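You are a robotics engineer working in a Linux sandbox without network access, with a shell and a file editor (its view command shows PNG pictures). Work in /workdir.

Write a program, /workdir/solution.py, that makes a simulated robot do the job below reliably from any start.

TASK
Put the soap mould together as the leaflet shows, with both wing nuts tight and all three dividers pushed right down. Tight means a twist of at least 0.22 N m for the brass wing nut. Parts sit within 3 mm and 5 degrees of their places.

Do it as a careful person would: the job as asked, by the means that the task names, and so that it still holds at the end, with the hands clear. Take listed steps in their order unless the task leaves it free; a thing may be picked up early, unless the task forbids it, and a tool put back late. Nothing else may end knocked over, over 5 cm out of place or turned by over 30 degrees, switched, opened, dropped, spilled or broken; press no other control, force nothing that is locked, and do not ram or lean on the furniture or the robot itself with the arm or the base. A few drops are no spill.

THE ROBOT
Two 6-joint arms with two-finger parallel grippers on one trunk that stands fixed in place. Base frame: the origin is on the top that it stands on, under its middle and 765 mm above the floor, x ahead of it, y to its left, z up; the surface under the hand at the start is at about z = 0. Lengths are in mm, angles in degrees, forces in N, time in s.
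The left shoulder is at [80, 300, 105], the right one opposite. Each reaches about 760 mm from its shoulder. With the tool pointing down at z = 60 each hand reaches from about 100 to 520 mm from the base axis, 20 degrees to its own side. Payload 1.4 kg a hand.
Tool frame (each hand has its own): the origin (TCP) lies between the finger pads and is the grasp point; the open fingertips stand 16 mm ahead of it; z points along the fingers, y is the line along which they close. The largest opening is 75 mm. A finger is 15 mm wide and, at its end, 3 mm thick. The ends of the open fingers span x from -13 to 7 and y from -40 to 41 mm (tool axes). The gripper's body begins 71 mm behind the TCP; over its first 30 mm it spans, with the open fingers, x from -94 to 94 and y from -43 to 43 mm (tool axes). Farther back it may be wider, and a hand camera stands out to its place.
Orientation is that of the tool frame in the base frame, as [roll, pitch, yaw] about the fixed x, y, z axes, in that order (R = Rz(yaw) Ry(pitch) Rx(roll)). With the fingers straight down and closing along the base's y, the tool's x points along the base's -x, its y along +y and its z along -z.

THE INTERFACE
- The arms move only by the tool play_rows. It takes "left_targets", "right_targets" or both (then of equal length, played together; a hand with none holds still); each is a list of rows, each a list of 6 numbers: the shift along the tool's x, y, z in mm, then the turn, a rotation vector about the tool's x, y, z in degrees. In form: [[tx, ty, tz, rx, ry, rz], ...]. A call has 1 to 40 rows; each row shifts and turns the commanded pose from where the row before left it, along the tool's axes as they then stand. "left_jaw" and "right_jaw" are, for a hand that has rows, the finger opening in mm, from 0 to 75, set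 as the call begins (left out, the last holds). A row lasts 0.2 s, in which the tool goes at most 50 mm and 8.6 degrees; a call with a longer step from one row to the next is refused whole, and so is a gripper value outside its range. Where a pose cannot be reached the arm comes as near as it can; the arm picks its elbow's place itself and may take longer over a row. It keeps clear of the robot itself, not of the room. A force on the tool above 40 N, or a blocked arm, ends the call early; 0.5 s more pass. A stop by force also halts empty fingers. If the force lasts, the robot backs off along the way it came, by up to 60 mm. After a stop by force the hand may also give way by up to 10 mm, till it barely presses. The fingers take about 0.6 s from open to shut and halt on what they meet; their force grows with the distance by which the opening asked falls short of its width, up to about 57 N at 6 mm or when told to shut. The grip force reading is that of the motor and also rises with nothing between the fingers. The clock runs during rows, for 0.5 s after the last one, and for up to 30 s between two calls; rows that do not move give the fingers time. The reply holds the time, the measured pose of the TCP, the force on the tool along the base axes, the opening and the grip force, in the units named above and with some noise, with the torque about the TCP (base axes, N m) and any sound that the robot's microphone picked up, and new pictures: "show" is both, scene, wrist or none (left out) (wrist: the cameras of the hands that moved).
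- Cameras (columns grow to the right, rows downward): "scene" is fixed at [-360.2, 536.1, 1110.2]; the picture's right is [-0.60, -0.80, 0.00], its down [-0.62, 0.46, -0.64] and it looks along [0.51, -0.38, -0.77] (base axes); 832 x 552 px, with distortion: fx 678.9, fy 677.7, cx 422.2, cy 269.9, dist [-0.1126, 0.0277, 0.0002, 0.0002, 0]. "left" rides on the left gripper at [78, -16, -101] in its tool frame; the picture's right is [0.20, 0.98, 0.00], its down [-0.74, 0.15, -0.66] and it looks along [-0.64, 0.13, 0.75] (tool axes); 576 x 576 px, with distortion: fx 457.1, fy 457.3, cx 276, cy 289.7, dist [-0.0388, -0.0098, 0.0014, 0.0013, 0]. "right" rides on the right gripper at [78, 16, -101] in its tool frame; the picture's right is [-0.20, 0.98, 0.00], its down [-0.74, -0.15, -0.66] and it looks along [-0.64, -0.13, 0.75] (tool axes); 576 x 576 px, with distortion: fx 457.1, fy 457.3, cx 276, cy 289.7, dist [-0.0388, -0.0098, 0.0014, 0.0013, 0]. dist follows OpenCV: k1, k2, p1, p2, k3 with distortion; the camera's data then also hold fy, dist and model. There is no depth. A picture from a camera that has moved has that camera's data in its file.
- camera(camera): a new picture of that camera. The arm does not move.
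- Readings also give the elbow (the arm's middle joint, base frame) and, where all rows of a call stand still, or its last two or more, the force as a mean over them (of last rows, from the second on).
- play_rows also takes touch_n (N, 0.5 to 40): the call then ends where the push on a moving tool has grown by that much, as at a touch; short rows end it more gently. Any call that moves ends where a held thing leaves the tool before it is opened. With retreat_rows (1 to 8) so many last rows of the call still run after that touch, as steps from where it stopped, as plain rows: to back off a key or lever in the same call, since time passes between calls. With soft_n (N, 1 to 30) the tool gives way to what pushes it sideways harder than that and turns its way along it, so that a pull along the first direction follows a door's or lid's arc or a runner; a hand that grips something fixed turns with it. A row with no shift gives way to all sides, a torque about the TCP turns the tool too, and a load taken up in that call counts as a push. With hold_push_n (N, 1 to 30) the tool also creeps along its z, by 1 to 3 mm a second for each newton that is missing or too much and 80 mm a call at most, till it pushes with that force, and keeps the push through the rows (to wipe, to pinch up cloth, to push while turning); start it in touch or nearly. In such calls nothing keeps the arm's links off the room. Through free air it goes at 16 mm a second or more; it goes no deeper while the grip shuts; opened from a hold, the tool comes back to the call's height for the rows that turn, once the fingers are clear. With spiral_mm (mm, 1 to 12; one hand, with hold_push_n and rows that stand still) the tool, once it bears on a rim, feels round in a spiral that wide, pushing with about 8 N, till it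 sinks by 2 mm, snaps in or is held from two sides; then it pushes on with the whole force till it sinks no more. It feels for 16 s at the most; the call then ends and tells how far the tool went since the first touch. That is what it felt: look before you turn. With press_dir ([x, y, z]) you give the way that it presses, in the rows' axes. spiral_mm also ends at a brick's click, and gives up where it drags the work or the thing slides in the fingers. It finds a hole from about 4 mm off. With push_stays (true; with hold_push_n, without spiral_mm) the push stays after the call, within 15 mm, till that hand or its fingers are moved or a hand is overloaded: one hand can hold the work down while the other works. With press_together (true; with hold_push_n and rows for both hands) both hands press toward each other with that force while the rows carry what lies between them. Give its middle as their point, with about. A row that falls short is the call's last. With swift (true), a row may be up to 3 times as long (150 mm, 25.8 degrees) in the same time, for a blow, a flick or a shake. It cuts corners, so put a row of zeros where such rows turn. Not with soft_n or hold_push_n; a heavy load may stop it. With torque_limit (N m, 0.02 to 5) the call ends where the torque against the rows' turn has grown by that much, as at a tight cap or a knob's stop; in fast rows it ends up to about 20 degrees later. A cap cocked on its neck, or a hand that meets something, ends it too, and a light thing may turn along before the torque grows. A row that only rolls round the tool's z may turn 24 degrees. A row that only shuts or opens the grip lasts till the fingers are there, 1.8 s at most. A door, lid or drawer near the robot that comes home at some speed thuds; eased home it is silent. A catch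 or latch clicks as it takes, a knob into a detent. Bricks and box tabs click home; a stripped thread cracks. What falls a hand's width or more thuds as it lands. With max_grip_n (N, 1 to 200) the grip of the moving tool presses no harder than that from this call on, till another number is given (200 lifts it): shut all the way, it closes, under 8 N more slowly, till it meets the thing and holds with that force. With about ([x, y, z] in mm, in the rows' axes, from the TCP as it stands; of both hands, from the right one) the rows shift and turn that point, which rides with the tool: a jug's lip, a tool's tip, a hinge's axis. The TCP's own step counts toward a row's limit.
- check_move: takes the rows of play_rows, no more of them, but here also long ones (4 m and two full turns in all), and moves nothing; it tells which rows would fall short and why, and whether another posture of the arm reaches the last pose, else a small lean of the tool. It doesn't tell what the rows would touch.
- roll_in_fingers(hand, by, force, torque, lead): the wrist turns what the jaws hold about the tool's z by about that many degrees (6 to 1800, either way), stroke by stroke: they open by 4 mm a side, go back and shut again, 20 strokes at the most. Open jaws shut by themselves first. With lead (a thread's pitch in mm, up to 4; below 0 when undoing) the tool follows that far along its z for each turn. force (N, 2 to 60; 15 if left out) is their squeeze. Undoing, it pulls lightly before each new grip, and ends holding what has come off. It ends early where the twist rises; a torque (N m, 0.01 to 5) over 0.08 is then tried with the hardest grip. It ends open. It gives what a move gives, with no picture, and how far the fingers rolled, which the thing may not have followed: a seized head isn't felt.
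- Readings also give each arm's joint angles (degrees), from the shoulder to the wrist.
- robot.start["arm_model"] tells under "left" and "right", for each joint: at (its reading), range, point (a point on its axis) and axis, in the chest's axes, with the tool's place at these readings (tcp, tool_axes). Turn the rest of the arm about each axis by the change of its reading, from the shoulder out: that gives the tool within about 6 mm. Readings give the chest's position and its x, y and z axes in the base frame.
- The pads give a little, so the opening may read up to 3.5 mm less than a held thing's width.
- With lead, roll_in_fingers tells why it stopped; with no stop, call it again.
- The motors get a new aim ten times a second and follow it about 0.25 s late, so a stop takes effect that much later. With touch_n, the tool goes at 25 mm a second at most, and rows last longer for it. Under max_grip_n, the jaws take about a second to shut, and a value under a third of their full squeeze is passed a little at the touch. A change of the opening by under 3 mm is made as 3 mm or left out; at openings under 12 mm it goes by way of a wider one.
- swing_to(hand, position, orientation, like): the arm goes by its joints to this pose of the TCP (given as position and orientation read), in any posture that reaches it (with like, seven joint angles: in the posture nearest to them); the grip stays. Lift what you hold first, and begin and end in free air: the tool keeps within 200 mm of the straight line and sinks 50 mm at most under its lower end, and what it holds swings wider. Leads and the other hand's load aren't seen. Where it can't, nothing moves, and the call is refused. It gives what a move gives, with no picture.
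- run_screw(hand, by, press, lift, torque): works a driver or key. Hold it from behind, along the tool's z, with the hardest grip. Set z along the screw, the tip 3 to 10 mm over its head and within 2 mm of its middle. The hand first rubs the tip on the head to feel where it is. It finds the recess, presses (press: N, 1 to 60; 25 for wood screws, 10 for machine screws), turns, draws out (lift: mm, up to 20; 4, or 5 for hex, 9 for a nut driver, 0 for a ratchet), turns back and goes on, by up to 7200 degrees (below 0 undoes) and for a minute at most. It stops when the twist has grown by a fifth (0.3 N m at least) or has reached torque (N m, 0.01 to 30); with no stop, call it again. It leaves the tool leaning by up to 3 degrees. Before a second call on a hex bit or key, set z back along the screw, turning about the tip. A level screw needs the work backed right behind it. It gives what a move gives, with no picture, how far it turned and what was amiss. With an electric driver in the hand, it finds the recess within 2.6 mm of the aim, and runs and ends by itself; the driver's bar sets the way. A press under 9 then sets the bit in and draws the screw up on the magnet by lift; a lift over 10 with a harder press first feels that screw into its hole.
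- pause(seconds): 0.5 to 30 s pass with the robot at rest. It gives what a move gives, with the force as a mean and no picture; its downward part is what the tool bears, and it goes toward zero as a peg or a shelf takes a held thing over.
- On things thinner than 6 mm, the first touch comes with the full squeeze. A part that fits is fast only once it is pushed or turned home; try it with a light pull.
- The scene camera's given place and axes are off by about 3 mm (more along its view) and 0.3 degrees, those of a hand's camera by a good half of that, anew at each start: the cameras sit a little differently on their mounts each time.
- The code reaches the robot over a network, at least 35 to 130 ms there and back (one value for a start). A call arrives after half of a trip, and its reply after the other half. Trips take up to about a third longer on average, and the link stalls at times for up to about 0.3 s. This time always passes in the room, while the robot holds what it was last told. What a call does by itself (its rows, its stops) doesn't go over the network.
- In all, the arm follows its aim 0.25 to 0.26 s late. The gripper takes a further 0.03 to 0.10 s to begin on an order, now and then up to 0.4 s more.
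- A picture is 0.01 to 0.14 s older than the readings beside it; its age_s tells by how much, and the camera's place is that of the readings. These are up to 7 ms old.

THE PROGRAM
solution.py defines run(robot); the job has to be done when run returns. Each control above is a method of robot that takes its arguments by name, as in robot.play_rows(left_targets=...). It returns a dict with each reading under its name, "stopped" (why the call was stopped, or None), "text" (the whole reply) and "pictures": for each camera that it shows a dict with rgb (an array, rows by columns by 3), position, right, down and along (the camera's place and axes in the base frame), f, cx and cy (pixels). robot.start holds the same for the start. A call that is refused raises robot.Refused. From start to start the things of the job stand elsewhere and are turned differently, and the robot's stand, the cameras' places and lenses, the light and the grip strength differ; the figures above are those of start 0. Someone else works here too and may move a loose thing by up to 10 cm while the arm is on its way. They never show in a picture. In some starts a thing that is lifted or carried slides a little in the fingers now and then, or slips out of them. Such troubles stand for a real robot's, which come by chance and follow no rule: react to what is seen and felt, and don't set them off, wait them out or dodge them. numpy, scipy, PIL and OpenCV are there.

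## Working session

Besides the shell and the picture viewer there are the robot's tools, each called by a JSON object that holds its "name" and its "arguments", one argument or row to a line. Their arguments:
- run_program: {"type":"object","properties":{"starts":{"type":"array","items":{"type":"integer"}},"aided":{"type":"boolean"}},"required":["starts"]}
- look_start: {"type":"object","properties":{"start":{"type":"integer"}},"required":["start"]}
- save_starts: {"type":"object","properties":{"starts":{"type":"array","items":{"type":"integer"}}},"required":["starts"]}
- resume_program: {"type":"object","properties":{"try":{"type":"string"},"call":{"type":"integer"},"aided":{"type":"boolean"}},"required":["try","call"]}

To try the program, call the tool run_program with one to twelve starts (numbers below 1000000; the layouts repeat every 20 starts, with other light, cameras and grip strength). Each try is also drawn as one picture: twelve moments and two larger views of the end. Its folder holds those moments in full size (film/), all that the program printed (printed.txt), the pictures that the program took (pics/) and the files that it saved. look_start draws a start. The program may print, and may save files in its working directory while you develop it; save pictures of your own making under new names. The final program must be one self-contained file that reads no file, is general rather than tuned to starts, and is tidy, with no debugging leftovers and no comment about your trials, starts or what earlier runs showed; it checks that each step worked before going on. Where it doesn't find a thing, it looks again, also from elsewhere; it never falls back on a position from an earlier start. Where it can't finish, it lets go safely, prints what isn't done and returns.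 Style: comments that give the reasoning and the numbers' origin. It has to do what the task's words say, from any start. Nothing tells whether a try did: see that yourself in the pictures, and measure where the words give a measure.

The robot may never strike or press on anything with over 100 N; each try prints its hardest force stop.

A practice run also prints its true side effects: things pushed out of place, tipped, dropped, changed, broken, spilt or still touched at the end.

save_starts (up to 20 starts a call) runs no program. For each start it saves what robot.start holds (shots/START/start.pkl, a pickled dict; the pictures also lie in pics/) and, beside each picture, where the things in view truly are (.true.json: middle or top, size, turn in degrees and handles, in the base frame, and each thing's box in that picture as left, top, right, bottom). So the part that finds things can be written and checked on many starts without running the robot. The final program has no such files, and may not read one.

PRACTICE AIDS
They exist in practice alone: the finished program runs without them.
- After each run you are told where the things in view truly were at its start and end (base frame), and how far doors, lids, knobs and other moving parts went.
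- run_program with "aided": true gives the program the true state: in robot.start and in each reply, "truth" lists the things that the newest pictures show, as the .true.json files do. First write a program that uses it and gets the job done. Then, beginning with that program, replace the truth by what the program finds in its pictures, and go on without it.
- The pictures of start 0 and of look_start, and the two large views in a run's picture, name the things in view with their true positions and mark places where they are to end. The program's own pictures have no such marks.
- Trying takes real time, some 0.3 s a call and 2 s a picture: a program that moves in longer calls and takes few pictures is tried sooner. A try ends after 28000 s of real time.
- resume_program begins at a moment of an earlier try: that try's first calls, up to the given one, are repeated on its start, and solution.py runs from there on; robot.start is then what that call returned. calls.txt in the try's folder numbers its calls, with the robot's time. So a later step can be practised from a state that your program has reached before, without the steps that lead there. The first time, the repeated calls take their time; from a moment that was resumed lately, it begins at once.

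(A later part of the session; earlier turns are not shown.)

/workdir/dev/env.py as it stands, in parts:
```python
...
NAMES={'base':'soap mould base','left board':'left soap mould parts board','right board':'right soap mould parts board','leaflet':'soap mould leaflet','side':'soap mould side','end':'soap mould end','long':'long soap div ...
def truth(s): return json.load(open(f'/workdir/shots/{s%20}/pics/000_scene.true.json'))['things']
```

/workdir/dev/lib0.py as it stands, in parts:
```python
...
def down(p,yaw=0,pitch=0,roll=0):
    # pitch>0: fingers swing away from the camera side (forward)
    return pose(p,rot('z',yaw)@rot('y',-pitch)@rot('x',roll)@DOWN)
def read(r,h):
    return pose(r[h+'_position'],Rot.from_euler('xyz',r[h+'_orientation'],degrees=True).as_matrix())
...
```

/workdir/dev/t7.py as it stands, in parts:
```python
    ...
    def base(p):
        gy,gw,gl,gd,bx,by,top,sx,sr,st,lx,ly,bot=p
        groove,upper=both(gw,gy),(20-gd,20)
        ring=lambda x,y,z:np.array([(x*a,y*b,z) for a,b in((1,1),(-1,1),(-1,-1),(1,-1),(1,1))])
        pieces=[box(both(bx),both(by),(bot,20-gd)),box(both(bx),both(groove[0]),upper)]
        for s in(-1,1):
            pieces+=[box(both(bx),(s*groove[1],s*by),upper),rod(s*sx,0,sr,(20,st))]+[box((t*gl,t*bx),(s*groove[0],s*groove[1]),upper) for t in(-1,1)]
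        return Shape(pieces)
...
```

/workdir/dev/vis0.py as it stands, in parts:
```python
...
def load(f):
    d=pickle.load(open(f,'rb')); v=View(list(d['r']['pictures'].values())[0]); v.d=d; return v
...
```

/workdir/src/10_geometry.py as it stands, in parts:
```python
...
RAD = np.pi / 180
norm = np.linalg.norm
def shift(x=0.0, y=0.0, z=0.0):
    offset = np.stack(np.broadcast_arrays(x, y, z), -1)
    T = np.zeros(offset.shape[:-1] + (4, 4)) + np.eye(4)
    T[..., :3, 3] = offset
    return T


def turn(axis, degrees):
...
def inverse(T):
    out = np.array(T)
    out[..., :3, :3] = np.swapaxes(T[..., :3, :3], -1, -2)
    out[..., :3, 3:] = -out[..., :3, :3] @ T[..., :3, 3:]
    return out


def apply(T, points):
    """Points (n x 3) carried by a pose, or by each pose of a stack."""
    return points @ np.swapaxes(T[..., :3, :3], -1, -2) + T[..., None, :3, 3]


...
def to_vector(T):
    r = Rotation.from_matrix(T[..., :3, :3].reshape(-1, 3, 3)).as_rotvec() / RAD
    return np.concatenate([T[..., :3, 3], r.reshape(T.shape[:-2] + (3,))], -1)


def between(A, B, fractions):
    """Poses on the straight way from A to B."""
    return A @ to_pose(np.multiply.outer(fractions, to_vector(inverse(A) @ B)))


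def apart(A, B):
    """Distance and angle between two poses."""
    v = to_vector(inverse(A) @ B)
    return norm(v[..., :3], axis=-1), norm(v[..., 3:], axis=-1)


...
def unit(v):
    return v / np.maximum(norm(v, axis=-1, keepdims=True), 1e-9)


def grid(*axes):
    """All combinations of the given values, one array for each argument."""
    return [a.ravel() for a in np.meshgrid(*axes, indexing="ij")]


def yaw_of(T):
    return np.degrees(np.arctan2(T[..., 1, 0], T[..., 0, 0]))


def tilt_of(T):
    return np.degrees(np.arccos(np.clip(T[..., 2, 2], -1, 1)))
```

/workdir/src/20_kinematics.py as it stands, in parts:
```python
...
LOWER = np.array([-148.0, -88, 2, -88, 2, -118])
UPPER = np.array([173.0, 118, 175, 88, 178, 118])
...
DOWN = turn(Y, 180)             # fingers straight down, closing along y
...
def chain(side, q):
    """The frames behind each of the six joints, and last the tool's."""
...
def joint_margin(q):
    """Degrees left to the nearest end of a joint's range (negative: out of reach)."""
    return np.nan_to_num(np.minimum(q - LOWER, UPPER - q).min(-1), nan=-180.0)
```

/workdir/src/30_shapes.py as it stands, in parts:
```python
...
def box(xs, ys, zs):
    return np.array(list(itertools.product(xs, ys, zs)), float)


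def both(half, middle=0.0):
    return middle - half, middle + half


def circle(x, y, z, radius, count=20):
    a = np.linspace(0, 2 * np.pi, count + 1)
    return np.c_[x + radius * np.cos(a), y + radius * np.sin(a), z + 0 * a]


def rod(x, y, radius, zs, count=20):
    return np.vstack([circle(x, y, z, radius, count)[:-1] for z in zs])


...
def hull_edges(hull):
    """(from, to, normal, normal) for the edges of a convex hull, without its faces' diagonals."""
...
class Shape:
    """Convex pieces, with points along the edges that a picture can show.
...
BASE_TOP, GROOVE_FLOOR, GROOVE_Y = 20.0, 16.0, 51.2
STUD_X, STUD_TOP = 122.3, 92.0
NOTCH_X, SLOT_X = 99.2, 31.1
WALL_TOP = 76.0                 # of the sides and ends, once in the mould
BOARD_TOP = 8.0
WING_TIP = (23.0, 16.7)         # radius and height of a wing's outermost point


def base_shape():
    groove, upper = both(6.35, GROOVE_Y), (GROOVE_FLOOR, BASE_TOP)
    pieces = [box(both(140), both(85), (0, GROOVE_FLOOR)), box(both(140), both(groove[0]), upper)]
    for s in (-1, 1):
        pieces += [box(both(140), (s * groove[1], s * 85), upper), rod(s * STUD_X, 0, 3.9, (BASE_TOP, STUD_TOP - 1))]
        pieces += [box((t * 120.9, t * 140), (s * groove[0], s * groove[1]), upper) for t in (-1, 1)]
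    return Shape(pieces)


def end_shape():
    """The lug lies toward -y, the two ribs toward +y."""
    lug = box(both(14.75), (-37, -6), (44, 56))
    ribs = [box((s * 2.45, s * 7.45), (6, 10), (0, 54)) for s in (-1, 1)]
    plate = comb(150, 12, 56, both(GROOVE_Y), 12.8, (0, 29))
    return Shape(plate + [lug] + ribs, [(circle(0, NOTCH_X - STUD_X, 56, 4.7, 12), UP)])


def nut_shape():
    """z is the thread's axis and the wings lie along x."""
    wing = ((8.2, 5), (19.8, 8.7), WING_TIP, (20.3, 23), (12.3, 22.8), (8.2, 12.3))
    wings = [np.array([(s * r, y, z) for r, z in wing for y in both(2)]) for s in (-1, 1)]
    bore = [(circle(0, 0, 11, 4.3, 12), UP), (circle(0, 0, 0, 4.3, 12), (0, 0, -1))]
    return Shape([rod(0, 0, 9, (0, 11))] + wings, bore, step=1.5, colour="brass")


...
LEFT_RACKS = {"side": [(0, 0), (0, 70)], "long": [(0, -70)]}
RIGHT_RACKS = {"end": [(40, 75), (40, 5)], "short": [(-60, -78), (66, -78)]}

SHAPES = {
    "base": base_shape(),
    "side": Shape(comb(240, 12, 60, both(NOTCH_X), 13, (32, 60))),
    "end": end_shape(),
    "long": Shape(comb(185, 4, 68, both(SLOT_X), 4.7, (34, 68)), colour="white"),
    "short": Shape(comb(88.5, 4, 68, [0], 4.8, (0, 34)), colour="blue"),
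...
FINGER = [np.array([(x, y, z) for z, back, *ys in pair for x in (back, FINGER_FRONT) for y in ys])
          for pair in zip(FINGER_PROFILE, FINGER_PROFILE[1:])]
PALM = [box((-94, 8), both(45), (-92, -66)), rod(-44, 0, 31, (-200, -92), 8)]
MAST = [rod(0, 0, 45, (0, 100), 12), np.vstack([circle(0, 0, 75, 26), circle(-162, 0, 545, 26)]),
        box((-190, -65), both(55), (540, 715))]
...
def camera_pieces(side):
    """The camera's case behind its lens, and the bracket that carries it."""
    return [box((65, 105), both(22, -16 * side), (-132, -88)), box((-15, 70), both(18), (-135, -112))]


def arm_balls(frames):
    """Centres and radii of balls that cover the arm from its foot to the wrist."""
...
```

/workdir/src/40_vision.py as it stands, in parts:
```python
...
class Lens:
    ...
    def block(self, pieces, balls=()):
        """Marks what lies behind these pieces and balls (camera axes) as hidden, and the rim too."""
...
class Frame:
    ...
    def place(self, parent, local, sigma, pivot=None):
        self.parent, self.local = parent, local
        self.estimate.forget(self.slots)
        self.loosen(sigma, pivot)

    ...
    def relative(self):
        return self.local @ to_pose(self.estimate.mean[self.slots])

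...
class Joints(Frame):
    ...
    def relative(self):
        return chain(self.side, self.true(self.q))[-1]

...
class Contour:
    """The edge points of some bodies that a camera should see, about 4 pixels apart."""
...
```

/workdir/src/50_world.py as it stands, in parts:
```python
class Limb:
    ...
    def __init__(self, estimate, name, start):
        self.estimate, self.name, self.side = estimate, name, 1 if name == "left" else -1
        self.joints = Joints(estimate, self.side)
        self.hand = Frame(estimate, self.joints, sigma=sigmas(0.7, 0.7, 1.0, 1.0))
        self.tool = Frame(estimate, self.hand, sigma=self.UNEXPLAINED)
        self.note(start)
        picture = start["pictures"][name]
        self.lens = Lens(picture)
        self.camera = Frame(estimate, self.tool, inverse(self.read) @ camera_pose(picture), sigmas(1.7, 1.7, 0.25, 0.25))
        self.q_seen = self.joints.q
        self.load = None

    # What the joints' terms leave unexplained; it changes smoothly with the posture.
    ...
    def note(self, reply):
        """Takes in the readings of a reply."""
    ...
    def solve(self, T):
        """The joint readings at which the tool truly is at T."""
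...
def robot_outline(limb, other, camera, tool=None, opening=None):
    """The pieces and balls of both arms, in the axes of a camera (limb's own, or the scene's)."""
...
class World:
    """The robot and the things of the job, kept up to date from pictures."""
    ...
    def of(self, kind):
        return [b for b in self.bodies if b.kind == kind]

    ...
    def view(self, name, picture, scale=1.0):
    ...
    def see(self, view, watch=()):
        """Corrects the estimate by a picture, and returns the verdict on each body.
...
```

View /workdir/v/a.png

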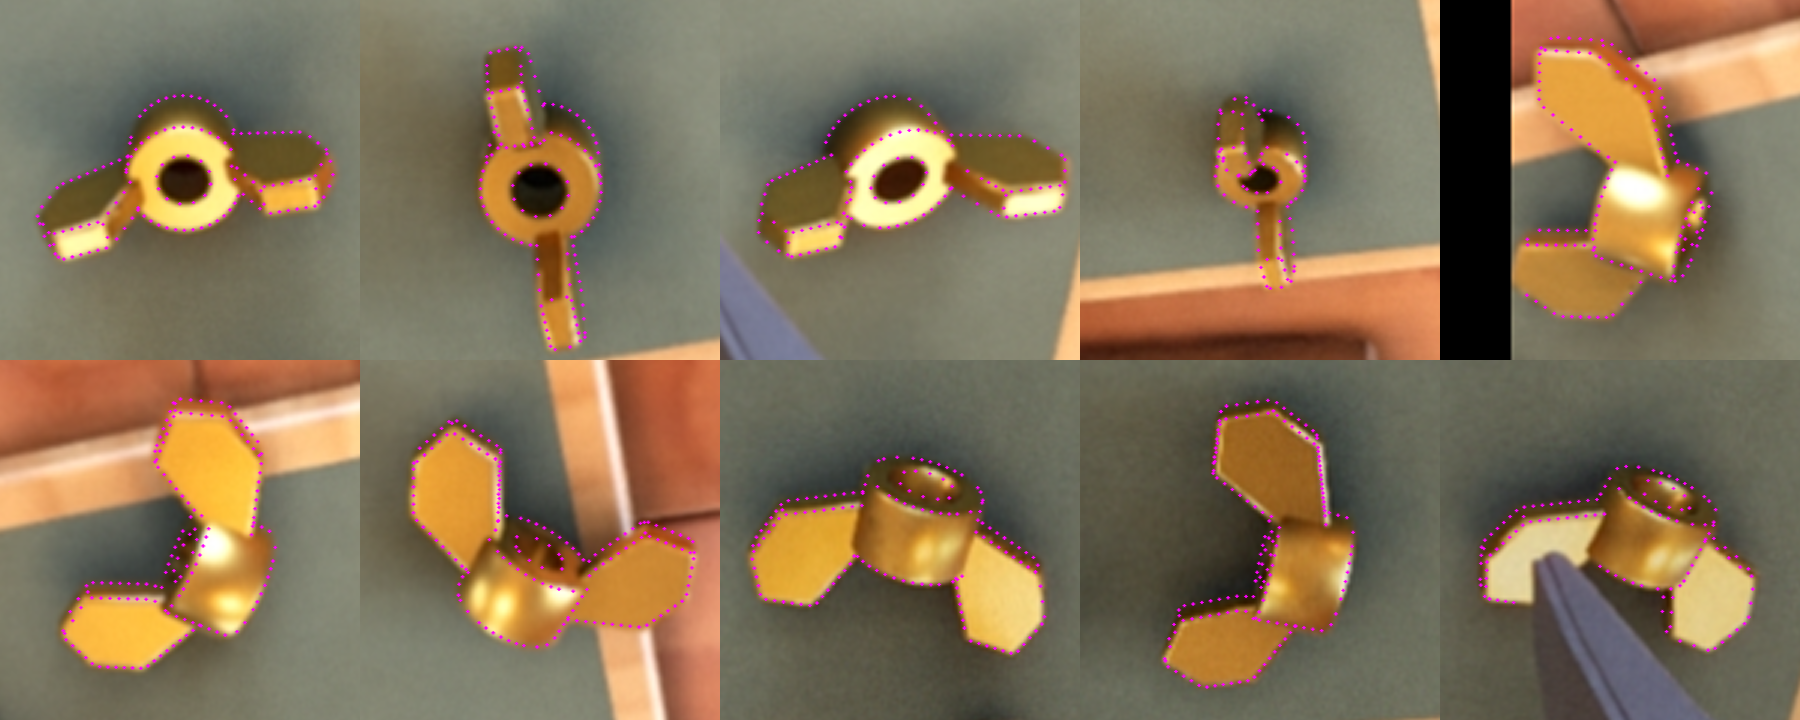

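```bash
cd /workdir && ls runs/005_start0/pics | head -8; sed -n '125,130p' runs/005_start0/calls.txt | cut -c1-200; python3 - <<'EOF'
p='/workdir/src/30_shapes.py';s=open(p).read()
s=s.replace('WING_TIP = (23.0, 16.7)','WING_TIP = (22.7, 15.7)')
s=s.replace('((8.2, 5), (19.8, 8.7), WING_TIP, (20.3, 23), (12.3, 22.8), (8.2, 12.3))','((7.9, 4), (19.5, 8.5), WING_TIP, (20, 22.5), (12, 21.8), (7.9, 13))').replace('for r, z in wing for y in both(2)]','for r, z in wing for y in both(2.25)]').replace('rod(0, 0, 9, (0, 11))','rod(0, 0, 8.8, (0, 11))')
a=s.index('def base_shape');b=s.index('def end_shape')
s=s[:a]+'''def base_shape():
    """It is 280 x 170, but its rounded edges show 0.4 mm further in."""
    length, width = 139.6, 84.6
    groove, upper = both(6.35, GROOVE_Y), (GROOVE_FLOOR, BASE_TOP)
    pieces = [box(both(length), both(width), (0.5, GROOVE_FLOOR)), box(both(length), both(groove[0]), upper)]
    for s in (-1, 1):
        pieces += [box(both(length), (s * groove[1], s * width), upper), rod(s * STUD_X, 0, 3.9, (BASE_TOP, STUD_TOP - 1))]
        pieces += [box((t * 120.9, t * length), (s * groove[0], s * groove[1]), upper) for t in (-1, 1)]
    return Shape(pieces)


'''+s[b:]
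s=s.replace('(-60, -78), (66, -78)','(-60, -78), (65, -78)')
open(p,'w').write(s)
p='/workdir/src/50_world.py';s=open(p).read()
s=s.replace("        self.load = None\n","")
open(p,'w').write(s)
EOF
cat > src/60_arm.py <<'EOF'

# ----------------------------------------------------------------------------
# Moving without touching anything
# ----------------------------------------------------------------------------

class Trouble(Exception):
    """A step didn't work out. The job looks again and retries, or gives up."""


class Terrain:
    """A map of the heights of the known things. The hands always come from above, so it is enough."""

    CORNER, CELLS = np.array([-260.0, -760.0]), (1040, 1520)      # cells of 1 mm

    def __init__(self, bodies):
        pieces = [apply(b.pose(), p) for b in bodies for p in b.shape.pieces] + MAST[:1]
        self.heights = np.zeros(self.CELLS, np.float32)
        for piece in sorted(pieces, key=lambda p: p[:, 2].max()):
            outline = cv2.convexHull(np.rint((piece[:, :2] - self.CORNER)[:, ::-1] * 16).astype(np.int32))
            cv2.fillConvexPoly(self.heights, outline, float(piece[:, 2].max()), shift=4)
        self.widened = {0: self.heights}

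    def under(self, points, margin=0):
        """The greatest height within margin of each point."""
        if margin not in self.widened:
            self.widened[margin] = cv2.dilate(self.heights, np.ones((2 * margin + 1,) * 2, np.uint8))
        i, j = np.moveaxis(np.clip(points[..., :2] - self.CORNER + 0.5, 0, np.array(self.CELLS) - 1).astype(int), -1, 0)
        return self.widened[margin][i, j]

    def hits(self, points, margin, above=None):
        return (points[..., 2] < self.under(points, margin) + (margin if above is None else above)).any(-1)


def outline_points(pieces, step):
    """Corners of the pieces, and points along their edges."""
    ends = np.array([e[:2] for p in pieces for e in hull_edges(ConvexHull(p))])
    points = [np.linspace(a, b, int(norm(b - a) / step) + 2) for a, b in ends]
    return np.unique(np.vstack(points).round(1), axis=0)


# The pads' front edge stands at x = 7, says the brief: a little ahead of the finger that the camera sees.
FINGER_POINTS = np.vstack([outline_points(FINGER[:3], 7), outline_points(FINGER[3:], 22), box([7], (0.3, 3), (16, 8, 0))])
PALM_POINTS = np.vstack([box(np.linspace(-94, 8, 6), np.linspace(-45, 45, 5), [-69]), outline_points(PALM[1:], 60)])
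CAMERA_POINTS = {side: outline_points(camera_pieces(side), 25) for side in (1, -1)}


def hand_points(side, opening):
    finger = FINGER_POINTS + (0, opening / 2, 0)
    return np.vstack([finger, finger * (1, -1, 1), PALM_POINTS, CAMERA_POINTS[side]])


def hand_balls(side, tool, opening, load=()):
    """Balls that cover a hand, its camera, and the points of what it holds (tool axes)."""
    y = opening / 2 + 8
    balls = [(-44, 0, -170, 45), (-44, 0, -115, 42), (85, -16 * side, -110, 33), (30, 0, -123, 25)]
    balls += [(x, s * (y + dy), z, r) for s in (-1, 1)
              for x, dy, z, r in ((-4, -5, 3, 17), (-18, 0, -26, 28), (-15, 6, -65, 30), (-65, 6, -68, 33))]
    balls = np.array(balls + [(*point, 12) for point in load])
    return apply(tool, balls[:, :3]), balls[:, 3]


def gap_between(these, those):
    (a, radii), (b, others) = these, those
    return (norm(a[..., :, None, :] - b[..., None, :, :], axis=-1) - radii[:, None] - others).min((-1, -2))


MAST_BALLS = (np.vstack([np.linspace((0, 0, 60), (-162, 0, 545), 12), [(-125, 0, 625)]]), np.r_[48, [32] * 11, 115])


class Arm:
    """Moves one arm. All poses given to it are true ones; it turns them into the robot's own readings."""

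    PARKED = np.array([-5.0, 2, 78, 75, 90, 0])     # high over its own board, with the hand drawn in

    def __init__(self, robot, world, name):
        self.robot, self.world, self.name = robot, world, name
        self.limb, self.side = world.limbs[name], world.limbs[name].side
        self.other = None
        self.aim = self.limb.read       # where the present command would bring the free arm to rest, as read
        self.jaw = self.limb.opening
        self.load = None
        self.random = np.random.default_rng(1)

    def pose(self):
        return self.limb.tool.pose()

    def call(self, control, **arguments):
        reply = getattr(self.robot, control)(**arguments)
        for limb in self.world.limbs.values():
            limb.note(reply)
        return reply

    def play(self, aims, jaw=None, **options):
        """Plays rows through these poses (as read), and tells why it was stopped, if it was."""
        self.jaw = self.jaw if jaw is None else float(np.clip(jaw, 0, 75))
        aims = np.array(aims)
        for i in range(0, len(aims), 40):
            some = aims[i:i + 40]
            rows = to_vector(inverse(np.concatenate([[self.aim], some[:-1]])) @ some)
            reply = self.call("play_rows", **{self.name + "_targets": rows.tolist(), self.name + "_jaw": self.jaw}, **options)
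            self.aim = self.limb.read if reply["stopped"] else some[-1]
            if reply["stopped"]:
                return reply["stopped"]
        return None

    def as_read(self, poses):
        q = self.limb.solve(poses)
        if (joint_margin(q) < -0.5).any():
            raise Trouble(f"the {self.name} arm can't reach there")
        return chain(self.side, q)[-1]

    def steps(self, goal, step=25.0, angle=6.0):
        """Poses on the straight way from the present aim to a true pose."""
        goal = self.as_read(goal)
        distance, turned = apart(self.aim, goal)
        count = int(max(distance / step, turned / angle)) + 1
        return between(self.aim, goal, np.arange(1, count + 1) / count)

    def learn_rest(self):
        """In free air: friction leaves the arm about 1 mm off at random, sag more steadily; take half of it in."""
        distance, turned = apart(self.aim, self.limb.read)
        self.aim = between(self.aim, self.limb.read, 0.5 if distance < 3 and turned < 1 else 0.85)

    def go(self, goal, within=None, step=15.0, jaw=None):
        """Goes straight to a pose through free air; with `within`, tries until it is that near (mm)."""
        for _ in range(4 if within else 1):
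            stopped = self.play(self.steps(goal, step), jaw)
            if stopped:
                raise Trouble(f"the {self.name} arm was stopped: {stopped}")
            self.learn_rest()
            distance, turned = apart(goal, self.pose())
            if within is None or (distance < within and turned < within / 2):
                break

    def set_jaw(self, opening):
        self.play([self.aim] * 3, opening)

    def load_points(self, count):
        if not self.load:
            return np.zeros((0, 3))
        points = self.load.shape.points
        return apply(self.load.relative(), points[::len(points) // count + 1])

    def balls(self, q, opening=None):
        """Balls that cover the links, and balls that cover the hand with its load."""
        frames = self.limb.frames(q)
        opening = max(self.limb.opening, self.jaw) if opening is None else opening
        return arm_balls(frames), hand_balls(self.side, frames[-1], opening, self.load_points(24))

    def own_gap(self, q, opening=None):
        """How near the hand comes to its own arm (but for the last links), and either to the camera's mast."""
        (centres, radii), hand = self.balls(q, opening)
        return np.minimum.reduce([gap_between(hand, (centres[..., :-4, :], radii[:-4])) + 5,
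                                  gap_between(hand, MAST_BALLS), gap_between((centres, radii), MAST_BALLS)])

    def gap_to_other(self, q):
        others = self.other.balls(self.other.limb.joints.q)
        return np.minimum.reduce([gap_between(a, b) for a in self.balls(q) for b in others])

    def crowding(self, q, terrain, opening):
        """For postures: 0 with ample room, 1 where it gets close to something, 2 where it may touch."""
        frames = self.limb.frames(q)
        points = apply(frames[-1], np.vstack([hand_points(self.side, opening), self.load_points(250)]))
        centres, radii = arm_balls(frames)
        links = (centres[..., 6:, 2] - radii[6:] - terrain.under(centres[..., 6:, :], 45)).min(-1)
        gap = np.minimum.reduce([self.own_gap(q, opening) + 5, self.gap_to_other(q) - 8, links])
        return np.where(terrain.hits(points, 5) | (gap < 4), 2, terrain.hits(points, 18) | (gap < 20))

    def terrain(self, without=None):
        carried = (self.load, self.other.load, without)
        return Terrain([b for b in self.world.known() if b not in carried])

    def along(self, corners, step, angle):
        """Postures along straight joint moves through the corners, at most that far apart."""
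        path = [corners[0]]
        for a, b in zip(corners, corners[1:]):
            tools = chain(self.side, np.linspace(a, b, 9))[-1]
            distances, angles = apart(tools[:-1], tools[1:])
            count = int(8 * max(distances.max() / step, angles.max() / angle)) + 1
            path += list(np.linspace(a, b, count + 1)[1:])
        return np.array(path)

    def route(self, goal, opening):
        """The shortest of some ways to a posture, with room to spare; the detours lift the hand at either end."""
        start, terrain = self.limb.joints.q, self.terrain()

        def lifted(q, degrees, level):
            return np.clip(q + degrees * np.array([0, -1, 0, level, 0, 0]), LOWER + 3, UPPER - 3)

        ways = [[start, goal]]
        ways += [[start, lifted(start, a, level), lifted(goal, b, level), goal]
                 for a, b in ((5, 5), (12, 12), (0, 14), (14, 0), (22, 22), (34, 34)) for level in (1, 0)]
        for _ in range(50):
            a, b, c = self.random.uniform(0, 30, 3)
            middle = lifted((start + goal) / 2 + self.random.normal(0, (15, 8, 15, 15, 15, 30)), c + 10, 0.5)
            ways.append([start, lifted(start + self.random.normal(0, 2, 6), a, 1), middle, lifted(goal, b, 1), goal])
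        best = (np.inf, None)
        for number, corners in enumerate(ways):
            path = self.along(corners, 9, 3)
            if len(path) >= best[0] or (number > 12 and best[1] is not None):
                continue
            crowding = self.crowding(path, terrain, opening)
            # It may have to begin in a tight spot, so the first steps are only made costly.
            if not (crowding[3:] == 2).any():
                best = min(best, (len(path) + 8 * (crowding ** 2).sum(), corners), key=lambda b: b[0])
        return best[1]

    def travel(self, q, jaw=None):
        """Goes to a posture by a free way, and sends the other arm out of the way if need be."""
        if joint_margin(q) < 0:
            raise Trouble(f"the {self.name} arm can't reach there")
        opening = self.limb.opening if self.load else max(self.limb.opening, self.jaw if jaw is None else jaw)
        corners = self.route(q, opening)
        if corners is None and not self.other.parked():
            self.other.park()
            corners = self.route(q, opening)
        if corners is None:
            raise Trouble(f"the {self.name} arm finds no free way")
        # About half the rows' limits: gentle enough that the soft arm stays on its path.
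        aims = chain(self.side, self.along(corners, 24, 5.5)[1:])[-1]
        stopped = self.play(aims, jaw)
        if stopped:
            raise Trouble(f"the {self.name} arm was stopped: {stopped}")
        self.learn_rest()

    def parked(self):
        return np.abs(self.limb.joints.q - self.PARKED).max() < 4

    def park(self):
        if not self.parked():
            self.travel(self.PARKED)

    def snap(self, watch=()):
        """Takes a picture with this hand's camera and corrects the estimate by it."""
        self.picture = self.robot.camera(camera=self.name)["pictures"][self.name]
        return self.world.see(self.world.view(self.name, self.picture), watch)

    def viewpoint(self, target, bodies=(), distance=220.0, unlike=(), keep_off=()):
        """A posture from which the camera sees the bodies well, with the target point between the open fingers.

        It differs from the ways of looking in `unlike`, and leaves the other arm room for the postures keep_off.
        """
        yaw, pitch, far = grid(np.arange(-180, 180, 15.0), (-15, 0, 12, 25, 40, 55), distance * np.array([0.85, 1, 1.2, 1.45]))
        turns, mount = turn(Z, yaw) @ turn(Y, -pitch) @ DOWN, self.limb.camera.relative()
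        # 12 degrees off the camera's axis, away from the gripper's body.
        ahead = apply(mount, far[:, None] * unit(np.array([0, -0.22, 1])))
        tools = shift(*(target - (turns[:, :3, :3] @ ahead[..., None])[..., 0]).T) @ turns
        q = self.limb.solve(tools)
        good = np.flatnonzero(joint_margin(q) > 4)
        good = good[self.crowding(q[good], self.terrain(), 75) == 0]
        for posture in keep_off:
            gaps = [gap_between(a, b) for a in self.balls(q[good], 75) for b in self.other.balls(posture)]
            good = good[np.minimum.reduce(gaps) > 25]
        if not len(good):
            return None
        tools, q, far = tools[good], q[good], far[good]
        ways = unit(target - (tools @ mount)[:, :3, 3])
        merit = (distance / np.maximum(far, distance)) ** 1.5 * np.exp(-norm(q - self.limb.joints.q, axis=1) / 500)
        for way in unlike:
            merit *= 1 - 0.9 * np.exp(-(norm(ways - way, axis=1) / 0.5) ** 2)
        if not bodies:
            return q[np.argmax(merit * ways[:, 2] ** 2)]
        best, known, lens = (0, None), self.world.known(), self.limb.lens
        for _ in range(14):
            i = np.argmax(merit)
            camera = tools[i] @ mount
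            lens.block(*robot_outline(self.limb, self.other.limb, camera, tools[i], 75))
            c = Contour(lens, camera, bodies, known)
            # What counts is the body that shows least, and then the first one.
            shown = np.bincount(c.owner, c.weights, len(bodies))
            best = max(best, (merit[i] * shown[0] * min(shown.min(), 40), q[i]), key=lambda b: b[0])
            merit = np.where(norm(ways - ways[i], axis=1) < 0.25, 0, merit)
            if not merit.any():
                break
        return best[1]

    def look_from(self, q, watch=()):
        self.travel(q, 75)
        return self.snap(watch)

    def line_of_sight(self, target):
        return unit(target - self.limb.camera.pose()[:3, 3])

EOF
cat > src/70_grasps.py <<'EOF'

# ----------------------------------------------------------------------------
# Choosing how to take a part and where to put it
# ----------------------------------------------------------------------------

class Grasps:
    """Ways to hold one kind of part across one width: tool poses in the part's frame, with their costs."""

    def __init__(self, kind, width, poses, costs):
        shape = SHAPES[kind]
        # Only the pads may touch the part.
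        points = np.vstack([hand_points(side, width + 6)[2 * len(FINGER_POINTS) * (side < 0):] for side in (1, -1)])
        room = np.where(points[:, 2] > -40, 1.5, 8.0)
        fits = np.array([(shape.depth(apply(T, points)) < -room).all() for T in poses])
        self.width, self.poses, self.costs = width, poses[fits], costs[fits]


def pinch(x, z):
    """From a point between the pads (tool axes) to the tool, when it points down."""
    return DOWN @ shift(-x, 0, -z)


def face_grasps(kind, thickness, height, offsets, depths):
    """By a plate's two faces, from its upper edge; the hand may lean in the plate's plane to gain reach."""
    x, depth, flip, lean = grid(offsets, depths, (0, 180), np.arange(-40, 41, 5.0))
    poses = shift(x, 0, height - depth) @ turn(Z, flip) @ turn(Y, lean) @ pinch(-2, 9)
    return Grasps(kind, thickness, poses, (lean / 20) ** 2 + np.abs(x) / 15 + (max(depths) - depth) / 4)


def lug_grasps():
    """An end by the sides of its lug: then the hand can lean across the plate."""
    y, flip, lean = grid((-20, -28), (90, 270), np.arange(-45, 46, 5.0))
    poses = shift(0, y, 49) @ turn(Z, flip) @ turn(Y, lean) @ pinch(-2, 9)
    return Grasps("end", 29.5, poses, 1 + (lean / 20) ** 2 + (y < -25) * 0.5)


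def wing_grasps():
    """A nut by its wing tips, from any side. Lying, they are only 9 mm up, so the pads' ends must do."""
    pads = np.array([(-1, 6, 0), (-1, 10.5, 0.6), (1, 12, 1.5), (-3, 12, 1.5)])
    i, flip, lean = grid(range(len(pads)), (90, 270), np.arange(-130, 131, 10.0))
    poses = shift(z=WING_TIP[1]) @ turn(X, lean) @ turn(Z, flip) @ pinch(pads[i, 0], pads[i, 1])
    return Grasps("nut", 2 * WING_TIP[0], poses, pads[i, 2] + np.abs(lean) / 40)


GRASPS = {
    "side": [face_grasps("side", 12, 60, (0, -20, 20), [14])],
    "end": [face_grasps("end", 12, 56, (-28, 28, -36, 36), [12]), lug_grasps()],
    "long": [face_grasps("long", 4, 68, (0, -12, 12), [12])],
    "short": [face_grasps("short", 4, 68, (-17, 17, -23, 23), (2, 6, 10))],
    "nut": [wing_grasps()],
}
# How far a part rises before it is clear of its rack (15 mm high), and how high above its place it begins.
LIFT = 30.0
ENTRY = {"side": 4.0, "end": 56.0, "long": 56.0, "short": 68.0, "nut": 16.0}
HOVER = 14.0
TAKE_GAP, LEAVE_GAP = 18.0, 9.0         # by how much the fingers are wider than the part


def awkwardness(arm, terrain, places, grasps, gap, moves):
    """For each place of a part and each grasp: a cost, infinite where the hand can't be there.

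    moves are further poses of the part for each place, which the arm must reach too.
    """
    tools = (places[:, None] @ grasps.poses).reshape(-1, 4, 4)
    costs = np.full(len(tools), np.inf)
    i = np.flatnonzero(tools[:, 2, 2] < -np.cos(56 * RAD))
    q = arm.limb.solve(tools[i])
    margin = joint_margin(q)
    for move in moves:
        margin = np.minimum(margin, joint_margin(arm.limb.solve(move[i // len(grasps.poses)] @ grasps.poses[i % len(grasps.poses)])))
    # The estimate of the arm may yet change by a degree or two.
    i, q, margin = i[margin > 2.5], q[margin > 2.5], margin[margin > 2.5]
    opening = min(grasps.width + gap, 75)
    hand = hand_points(arm.side, opening).astype(np.float32)
    for k in range(0, len(i), 1500):
        some = slice(k, k + 1500)
        points = apply(tools[i[some]].astype(np.float32), hand)
        blocked = terrain.hits(points, 2, 0.5) | (arm.own_gap(q[some], opening) < 5)
        cost = (1.5 * terrain.hits(points, 4, 1.5) + 0.7 * terrain.hits(points, 8, 3) + (9 - margin[some]).clip(0) ** 2 / 12
                + (tilt_of(tools[i[some]] @ DOWN) / 35) ** 2)
        costs[i[some]] = np.where(blocked, np.inf, cost)
    return costs.reshape(len(places), -1)


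def resting_places(terrain, part):
    """Free spots to put a part down between two grasps.

    Returns its poses, what each costs, and the number of the pose in which it ends up.
    """
    shape, nut = part.shape, part.kind == "nut"
    if part.kind not in ("nut", "end", "side"):
        return np.zeros((0, 4, 4)), np.zeros(0), np.zeros(0, int)      # dividers are too thin to stand
    x, y = grid(np.arange(110, 420, 20.0), np.arange(-400, 400, 20.0))
    spots = np.c_[x, y, 0 * x]
    spots[:, 2] = terrain.under(spots)
    ring = circle(0, 0, 0, 30, 16)
    level = np.abs(terrain.under(spots[:, None] + ring) - spots[:, 2:]).max(1) < 1
    room = sum(terrain.under(spots, margin) < spots[:, 2] + 21 for margin in (30, 45, 60, 80, 100))
    usable = level & (spots[:, 2] < BOARD_TOP + 2) & (room > 1)
    # Roomy ones, spread out, and best where both arms reach.
    merit = np.where(usable, room - np.abs(y) / 100 - np.abs(x - 200) / 150, -np.inf)
    chosen = []
    while len(chosen) < 7 and np.isfinite(merit.max()):
        chosen.append(np.argmax(merit))
        merit[norm(spots - spots[chosen[-1]], axis=1) < 65] = -np.inf
    # A nut let go leaning rights itself from up to 44 degrees (its weight sits low in the boss).
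    leans = np.array([0, -12, 12, -24, 24, -90, 90] if nut else [0], float)
    spot, yaw, lean = grid(np.array(chosen, int), np.arange(0, 360 if part.kind == "end" else 180, 20.0), leans)
    turns = turn(Z, yaw) @ turn(X, lean)
    poses = shift(*spots[spot].T) @ shift(z=-apply(turns, shape.corners)[..., 2].min(1)) @ turns
    blocked = terrain.hits(apply(poses, shape.points[::4]), 12, -1.0)
    rights = np.abs(lean) < 45
    ends_up = np.where(rights, np.arange(len(poses)) // len(leans) * len(leans), np.arange(len(poses)))
    return poses, np.where(blocked, np.inf, rights * (lean / 12) ** 2), ends_up


class Carry:
    """One pick and place: which arm, with which grasp, to which pose; seat is None for a stop on the way."""

    def __init__(self, arm, grasps, number, place, seat, cost):
        self.arm, self.width, self.grasp = arm, grasps.width, grasps.poses[number]
        self.place, self.seat, self.cost = place, seat, cost


def plan_carry(arms, world, part, seats):
    """The first carry of the cheapest way to bring a part to one of the seats (poses on the base).

    Where no grasp does for both ends, the part is put down on the way, up to three times.
    """
    hop = 12.0      # one more carry is worse than any but a very awkward grasp
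    terrain = arms[0].terrain(without=part)
    here, goals = part.pose()[None], world.base.pose() @ seats
    moves = [shift(z=ENTRY[part.kind] + HOVER) @ goals]
    if part.kind == "nut":
        # The first stroke has to catch the thread, and it turns clockwise.
        moves += [shift(z=ENTRY["nut"]) @ goals @ turn(Z, -a) for a in (60, 120, 180)]
    options = [(arm, grasps) for arm in arms for grasps in GRASPS[part.kind]]
    takes = [awkwardness(arm, terrain, here, g, TAKE_GAP, [shift(z=LIFT + 12) @ here])[0] + g.costs for arm, g in options]
    leaves = [awkwardness(arm, terrain, goals, g, LEAVE_GAP, moves) for arm, g in options]
    if part.kind == "nut":
        leaves = [np.where(g.poses[:, 2, 2] < -0.9, c, np.inf) for c, (_, g) in zip(leaves, options)]

    def cheapest(costs, places):
        totals = [take + cost for take, cost in zip(takes, costs)]
        k = int(np.argmin([t.min() for t in totals]))
        i, number = np.unravel_index(np.argmin(totals[k]), totals[k].shape)
        return Carry(*options[k], number, places[i], seats[i] if i < len(seats) else None, totals[k].min())

    carry = cheapest(leaves, goals)
    places, extra, ends_up = resting_places(terrain, part)
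    if carry.cost > hop and len(places):
        stops = [awkwardness(arm, terrain, places, g, TAKE_GAP, [shift(z=LIFT + 12) @ places]) for arm, g in options]
        costs = leaves
        for _ in range(3):
            onward = np.min([(stop + g.costs + cost.min(0)).min(1) for stop, cost, (_, g) in zip(stops, costs, options)], 0)
            costs = [np.vstack([leave, stop + (onward[ends_up] + extra + hop)[:, None]]) for leave, stop in zip(leaves, stops)]
        carry = cheapest(costs, np.concatenate([goals, places]))
    if not np.isfinite(carry.cost):
        raise Trouble(f"no arm can bring the {part.kind} to its place")
    return carry


def seats_of(kind):
    """For each place of that kind of part, the poses on the base in which it sits right."""
    half = turn(Z, np.array([0.0, 180.0]))
    return {"side": [shift(0, s * GROOVE_Y, GROOVE_FLOOR) @ half for s in (-1, 1)],
            "end": [shift(s * NOTCH_X, 0, BASE_TOP) @ turn(Z, np.array([90.0 * s])) for s in (-1, 1)],
            "nut": [shift(s * STUD_X, 0, WALL_TOP) @ turn(Z, np.arange(0, 360, 20.0)) for s in (-1, 1)],
            "long": [shift(0, 0, BASE_TOP) @ half],
            "short": [shift(s * SLOT_X, 0, BASE_TOP) @ turn(Z, 90) @ half for s in (-1, 1)]}[kind]

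EOF
cat > dev/t8.py <<'EOF'
exec(open('/workdir/dev/env.py').read())
print({k:[len(g.poses) for g in v] for k,v in GRASPS.items()},len(hand_points(1,10)))
for s in map(int,sys.argv[1:]):
    start=pickle.load(open(f'/workdir/shots/{s}/start.pkl','rb'));w=World(start);tr=truth(s)
    for b in w.bodies[:4]:
        t=[t for t in tr if t['name']==NAMES[b.kind]][0];b.place(None,shift(*t['centre'][:2])@turn(Z,t['yaw']+(90 if 'board' in b.kind else 180)),np.zeros(6))
    for b,t in zip(w.of('nut'),[t for t in tr if 'nut' in t['name']]*2):
        b.place(None,shift(*t['centre'])@turn(Z,t['yaw'])@turn(X,t['tilt'])@shift(z=-11.3),np.zeros(6))
    for b in w.bodies: b.known=True
    arms=[Arm(None,w,n) for n in('left','right')];arms[0].other,arms[1].other=arms[1],arms[0]
    t=time.time();print(s,end=': ')
    for kind in('side','end','nut','long','short'):
        for part,seats in zip(w.of(kind),seats_of(kind)[::-1] if kind=='end' else seats_of(kind)):
            out=''
            for hop in range(4):
                try: c=plan_carry(arms,w,part,seats)
                except Trouble: out+='FAIL';part.place(w.base,seats[0],np.zeros(6));break
                out+='%s%.0f(%.0f,%.0f)'%(c.arm.name[0].upper(),c.cost,tilt_of(part.pose()@c.grasp@DOWN),tilt_of(c.place@c.grasp@DOWN))+('g' if c.width==29.5 else '')
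                if c.seat is not None: part.place(w.base,c.seat,np.zeros(6));break
                T=c.place
                if tilt_of(T)<45: T=shift(*T[:2,3],arms[0].terrain(part).under(T[:3,3]))@turn(Z,yaw_of(T))
                part.place(None,T,np.zeros(6))
            print(kind[:2],out,end=' ')
    print('%.0fs'%(time.time()-t))
EOF
export OPENBLAS_NUM_THREADS=1; (python3 dev/t8.py 0 1 2 3 4 5 6 7 8 9 > /tmp/o1 2>&1 &  python3 dev/t8.py 10 11 12 13 14 15 16 17 18 19 > /tmp/o2 2>&1; wait); cat /tmp/o1; tail -n +2 /tmp/o2
```

```text
000_left.json
000_left.png
000_right.json
000_right.png
000_scene.json
000_scene.png
149_left.json
149_left.png
125 122.5 s play_rows
126 123.8 s play_rows
127 125.0 s play_rows
128 126.2 s play_rows
129 127.4 s play_rows
130 128.6 s play_rows
{'side': [74], 'end': [82, 52], 'long': [84], 'short': [408], 'nut': [216]} 306
0: si L0(5,5) si L0(0,0) en R5(25,25)g en R2(5,5)g nu R38(7,20)L19(40,38)R0(0,0) nu L19(40,38)L0(0,0) lo L0(10,10) sh R3(15,15) sh R4(25,25) 11s
1: si L0(0,0) si L0(0,0) en R14(0,0)gL1(5,5)g en R2(10,10)g nu L19(50,40)R0(0,0) nu R19(30,48)L0(0,0) lo L0(10,10) sh R4(25,25) sh R6(30,30) 11s
2: si L0(0,0) si L0(0,0) en R14(0,0)gL1(5,5)g en R2(5,5)g nu R0(0,0) nu R35(10,10)R19(40,38)L0(0,0) lo L0(10,10) sh R4(20,20) sh R6(30,30) 12s
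3: si L0(0,0) si L0(0,0) en R15(0,0)gL2(5,5)g en R2(5,5)g nu L36(10,10)L19(40,38)R0(0,0) nu FAIL lo L0(10,10) sh R3(5,5) sh R4(25,25) 12s
4: si L0(0,0) si L0(0,0) en R14(0,0)gL1(5,5)g en R2(5,5)g nu R19(30,48)R0(0,0) nu R19(30,48)L0(0,0) lo L1(10,10) sh R3(20,20) sh R6(30,30) 11s
5: si L0(5,5) si L0(0,0) en R14(0,0)gL1(5,5)g en R2(5,5)g nu L19(50,40)R0(0,0) nu L19(50,40)L0(0,0) lo L1(15,15) sh R3(10,10) sh R5(25,25) 11s
6: si L0(0,0) si L0(0,0) en R15(5,5)gL2(10,10)g en R2(5,5)g nu L39(3,30)R19(40,38)R0(0,0) nu R35(0,0)R19(40,50)L0(10,10) lo L0(5,5) sh R5(10,10) sh R6(30,30) 17s
7: si L0(0,0) si L0(0,0) en R14(5,5)gL1(5,5)g en R2(5,5)g nu R38(7,20)L19(40,38)R0(0,0) nu R38(7,20)L19(40,38)L0(0,0) lo L0(10,10) sh R4(25,25) sh R8(35,35) 16s
8: si L0(0,0) si L0(0,0) en R15(0,0)gL2(5,5)g en R2(5,5)g nu L19(50,40)R0(0,0) nu L19(50,40)L0(0,0) lo L0(10,10) sh R4(15,15) sh R5(25,25) 11s
9: si L0(0,0) si L0(0,0) en R15(0,0)gL2(5,5)g en R2(5,5)g nu L35(10,10)L19(40,38)R0(0,0) nu R19(30,48)L0(0,0) lo L0(5,5) sh R9(15,15) sh FAIL 16s
10: si L0(0,0) si L0(0,0) en R14(0,0)gL1(5,5)g en R2(10,10)g nu FAIL nu R19(50,40)L0(0,0) lo L0(10,10) sh R4(20,20) sh R5(30,30) 9s
11: si L0(0,0) si L0(0,0) en R15(0,0)gL1(5,5)g en R2(5,5)g nu R19(30,48)R0(0,0) nu R12(0,0)L0(0,0) lo L0(10,10) sh R7(15,15) sh R13(40,40) 10s
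12: si L0(0,0) si L0(0,0) en R14(0,0)gL1(5,5)g en R2(10,10)g nu FAIL nu FAIL lo L0(10,10) sh R5(20,20) sh R6(30,30) 9s
13: si L0(0,0) si L0(0,0) en R16(0,0)gL2(5,5)g en R2(10,10)g nu R21(20,46)L0(0,0) nu R19(30,48)L0(0,0) lo L0(5,5) sh R7(35,35) sh FAIL 10s
14: si L0(0,0) si L0(0,0) en R15(0,0)gL1(5,5)g en R2(10,10)g nu R0(0,0) nu L0(0,0) lo L0(5,5) sh R7(30,30) sh FAIL 3s
15: si L0(0,0) si L0(0,0) en R15(0,0)gL1(5,5)g en R2(10,10)g nu L20(30,48)R1(0,0) nu R20(30,48)L0(10,10) lo L0(10,10) sh R8(25,25) sh FAIL 11s
16: si L0(0,0) si L0(0,0) en R15(10,10)gL1(5,5)g en R2(5,5)g nu L19(50,40)R0(0,0) nu L19(50,40)L0(0,0) lo L0(5,5) sh R6(10,10) sh R9(40,40) 10s
17: si L0(0,0) si L0(0,0) en R5(25,25)g en R2(5,5)g nu R34(10,10)R19(40,50)R0(0,0) nu R35(0,0)R19(40,38)L0(0,0) lo L0(10,10) sh R3(15,15) sh R4(20,20) 16s
18: si L0(0,0) si L0(0,0) en R15(0,0)gL1(5,5)g en R2(5,5)g nu L40(1,40)R19(40,38)R0(0,0) nu R21(20,46)L0(0,0) lo L0(10,10) sh R8(15,15) sh FAIL 14s
19: si L0(0,0) si L0(0,0) en R15(0,0)gL1(5,5)g en R2(5,5)g nu R35(10,10)R19(40,38)R0(0,0) nu L35(10,10)L19(40,38)L0(0,0) lo L0(10,10) sh R7(15,15) sh R12(40,40) 15s
```

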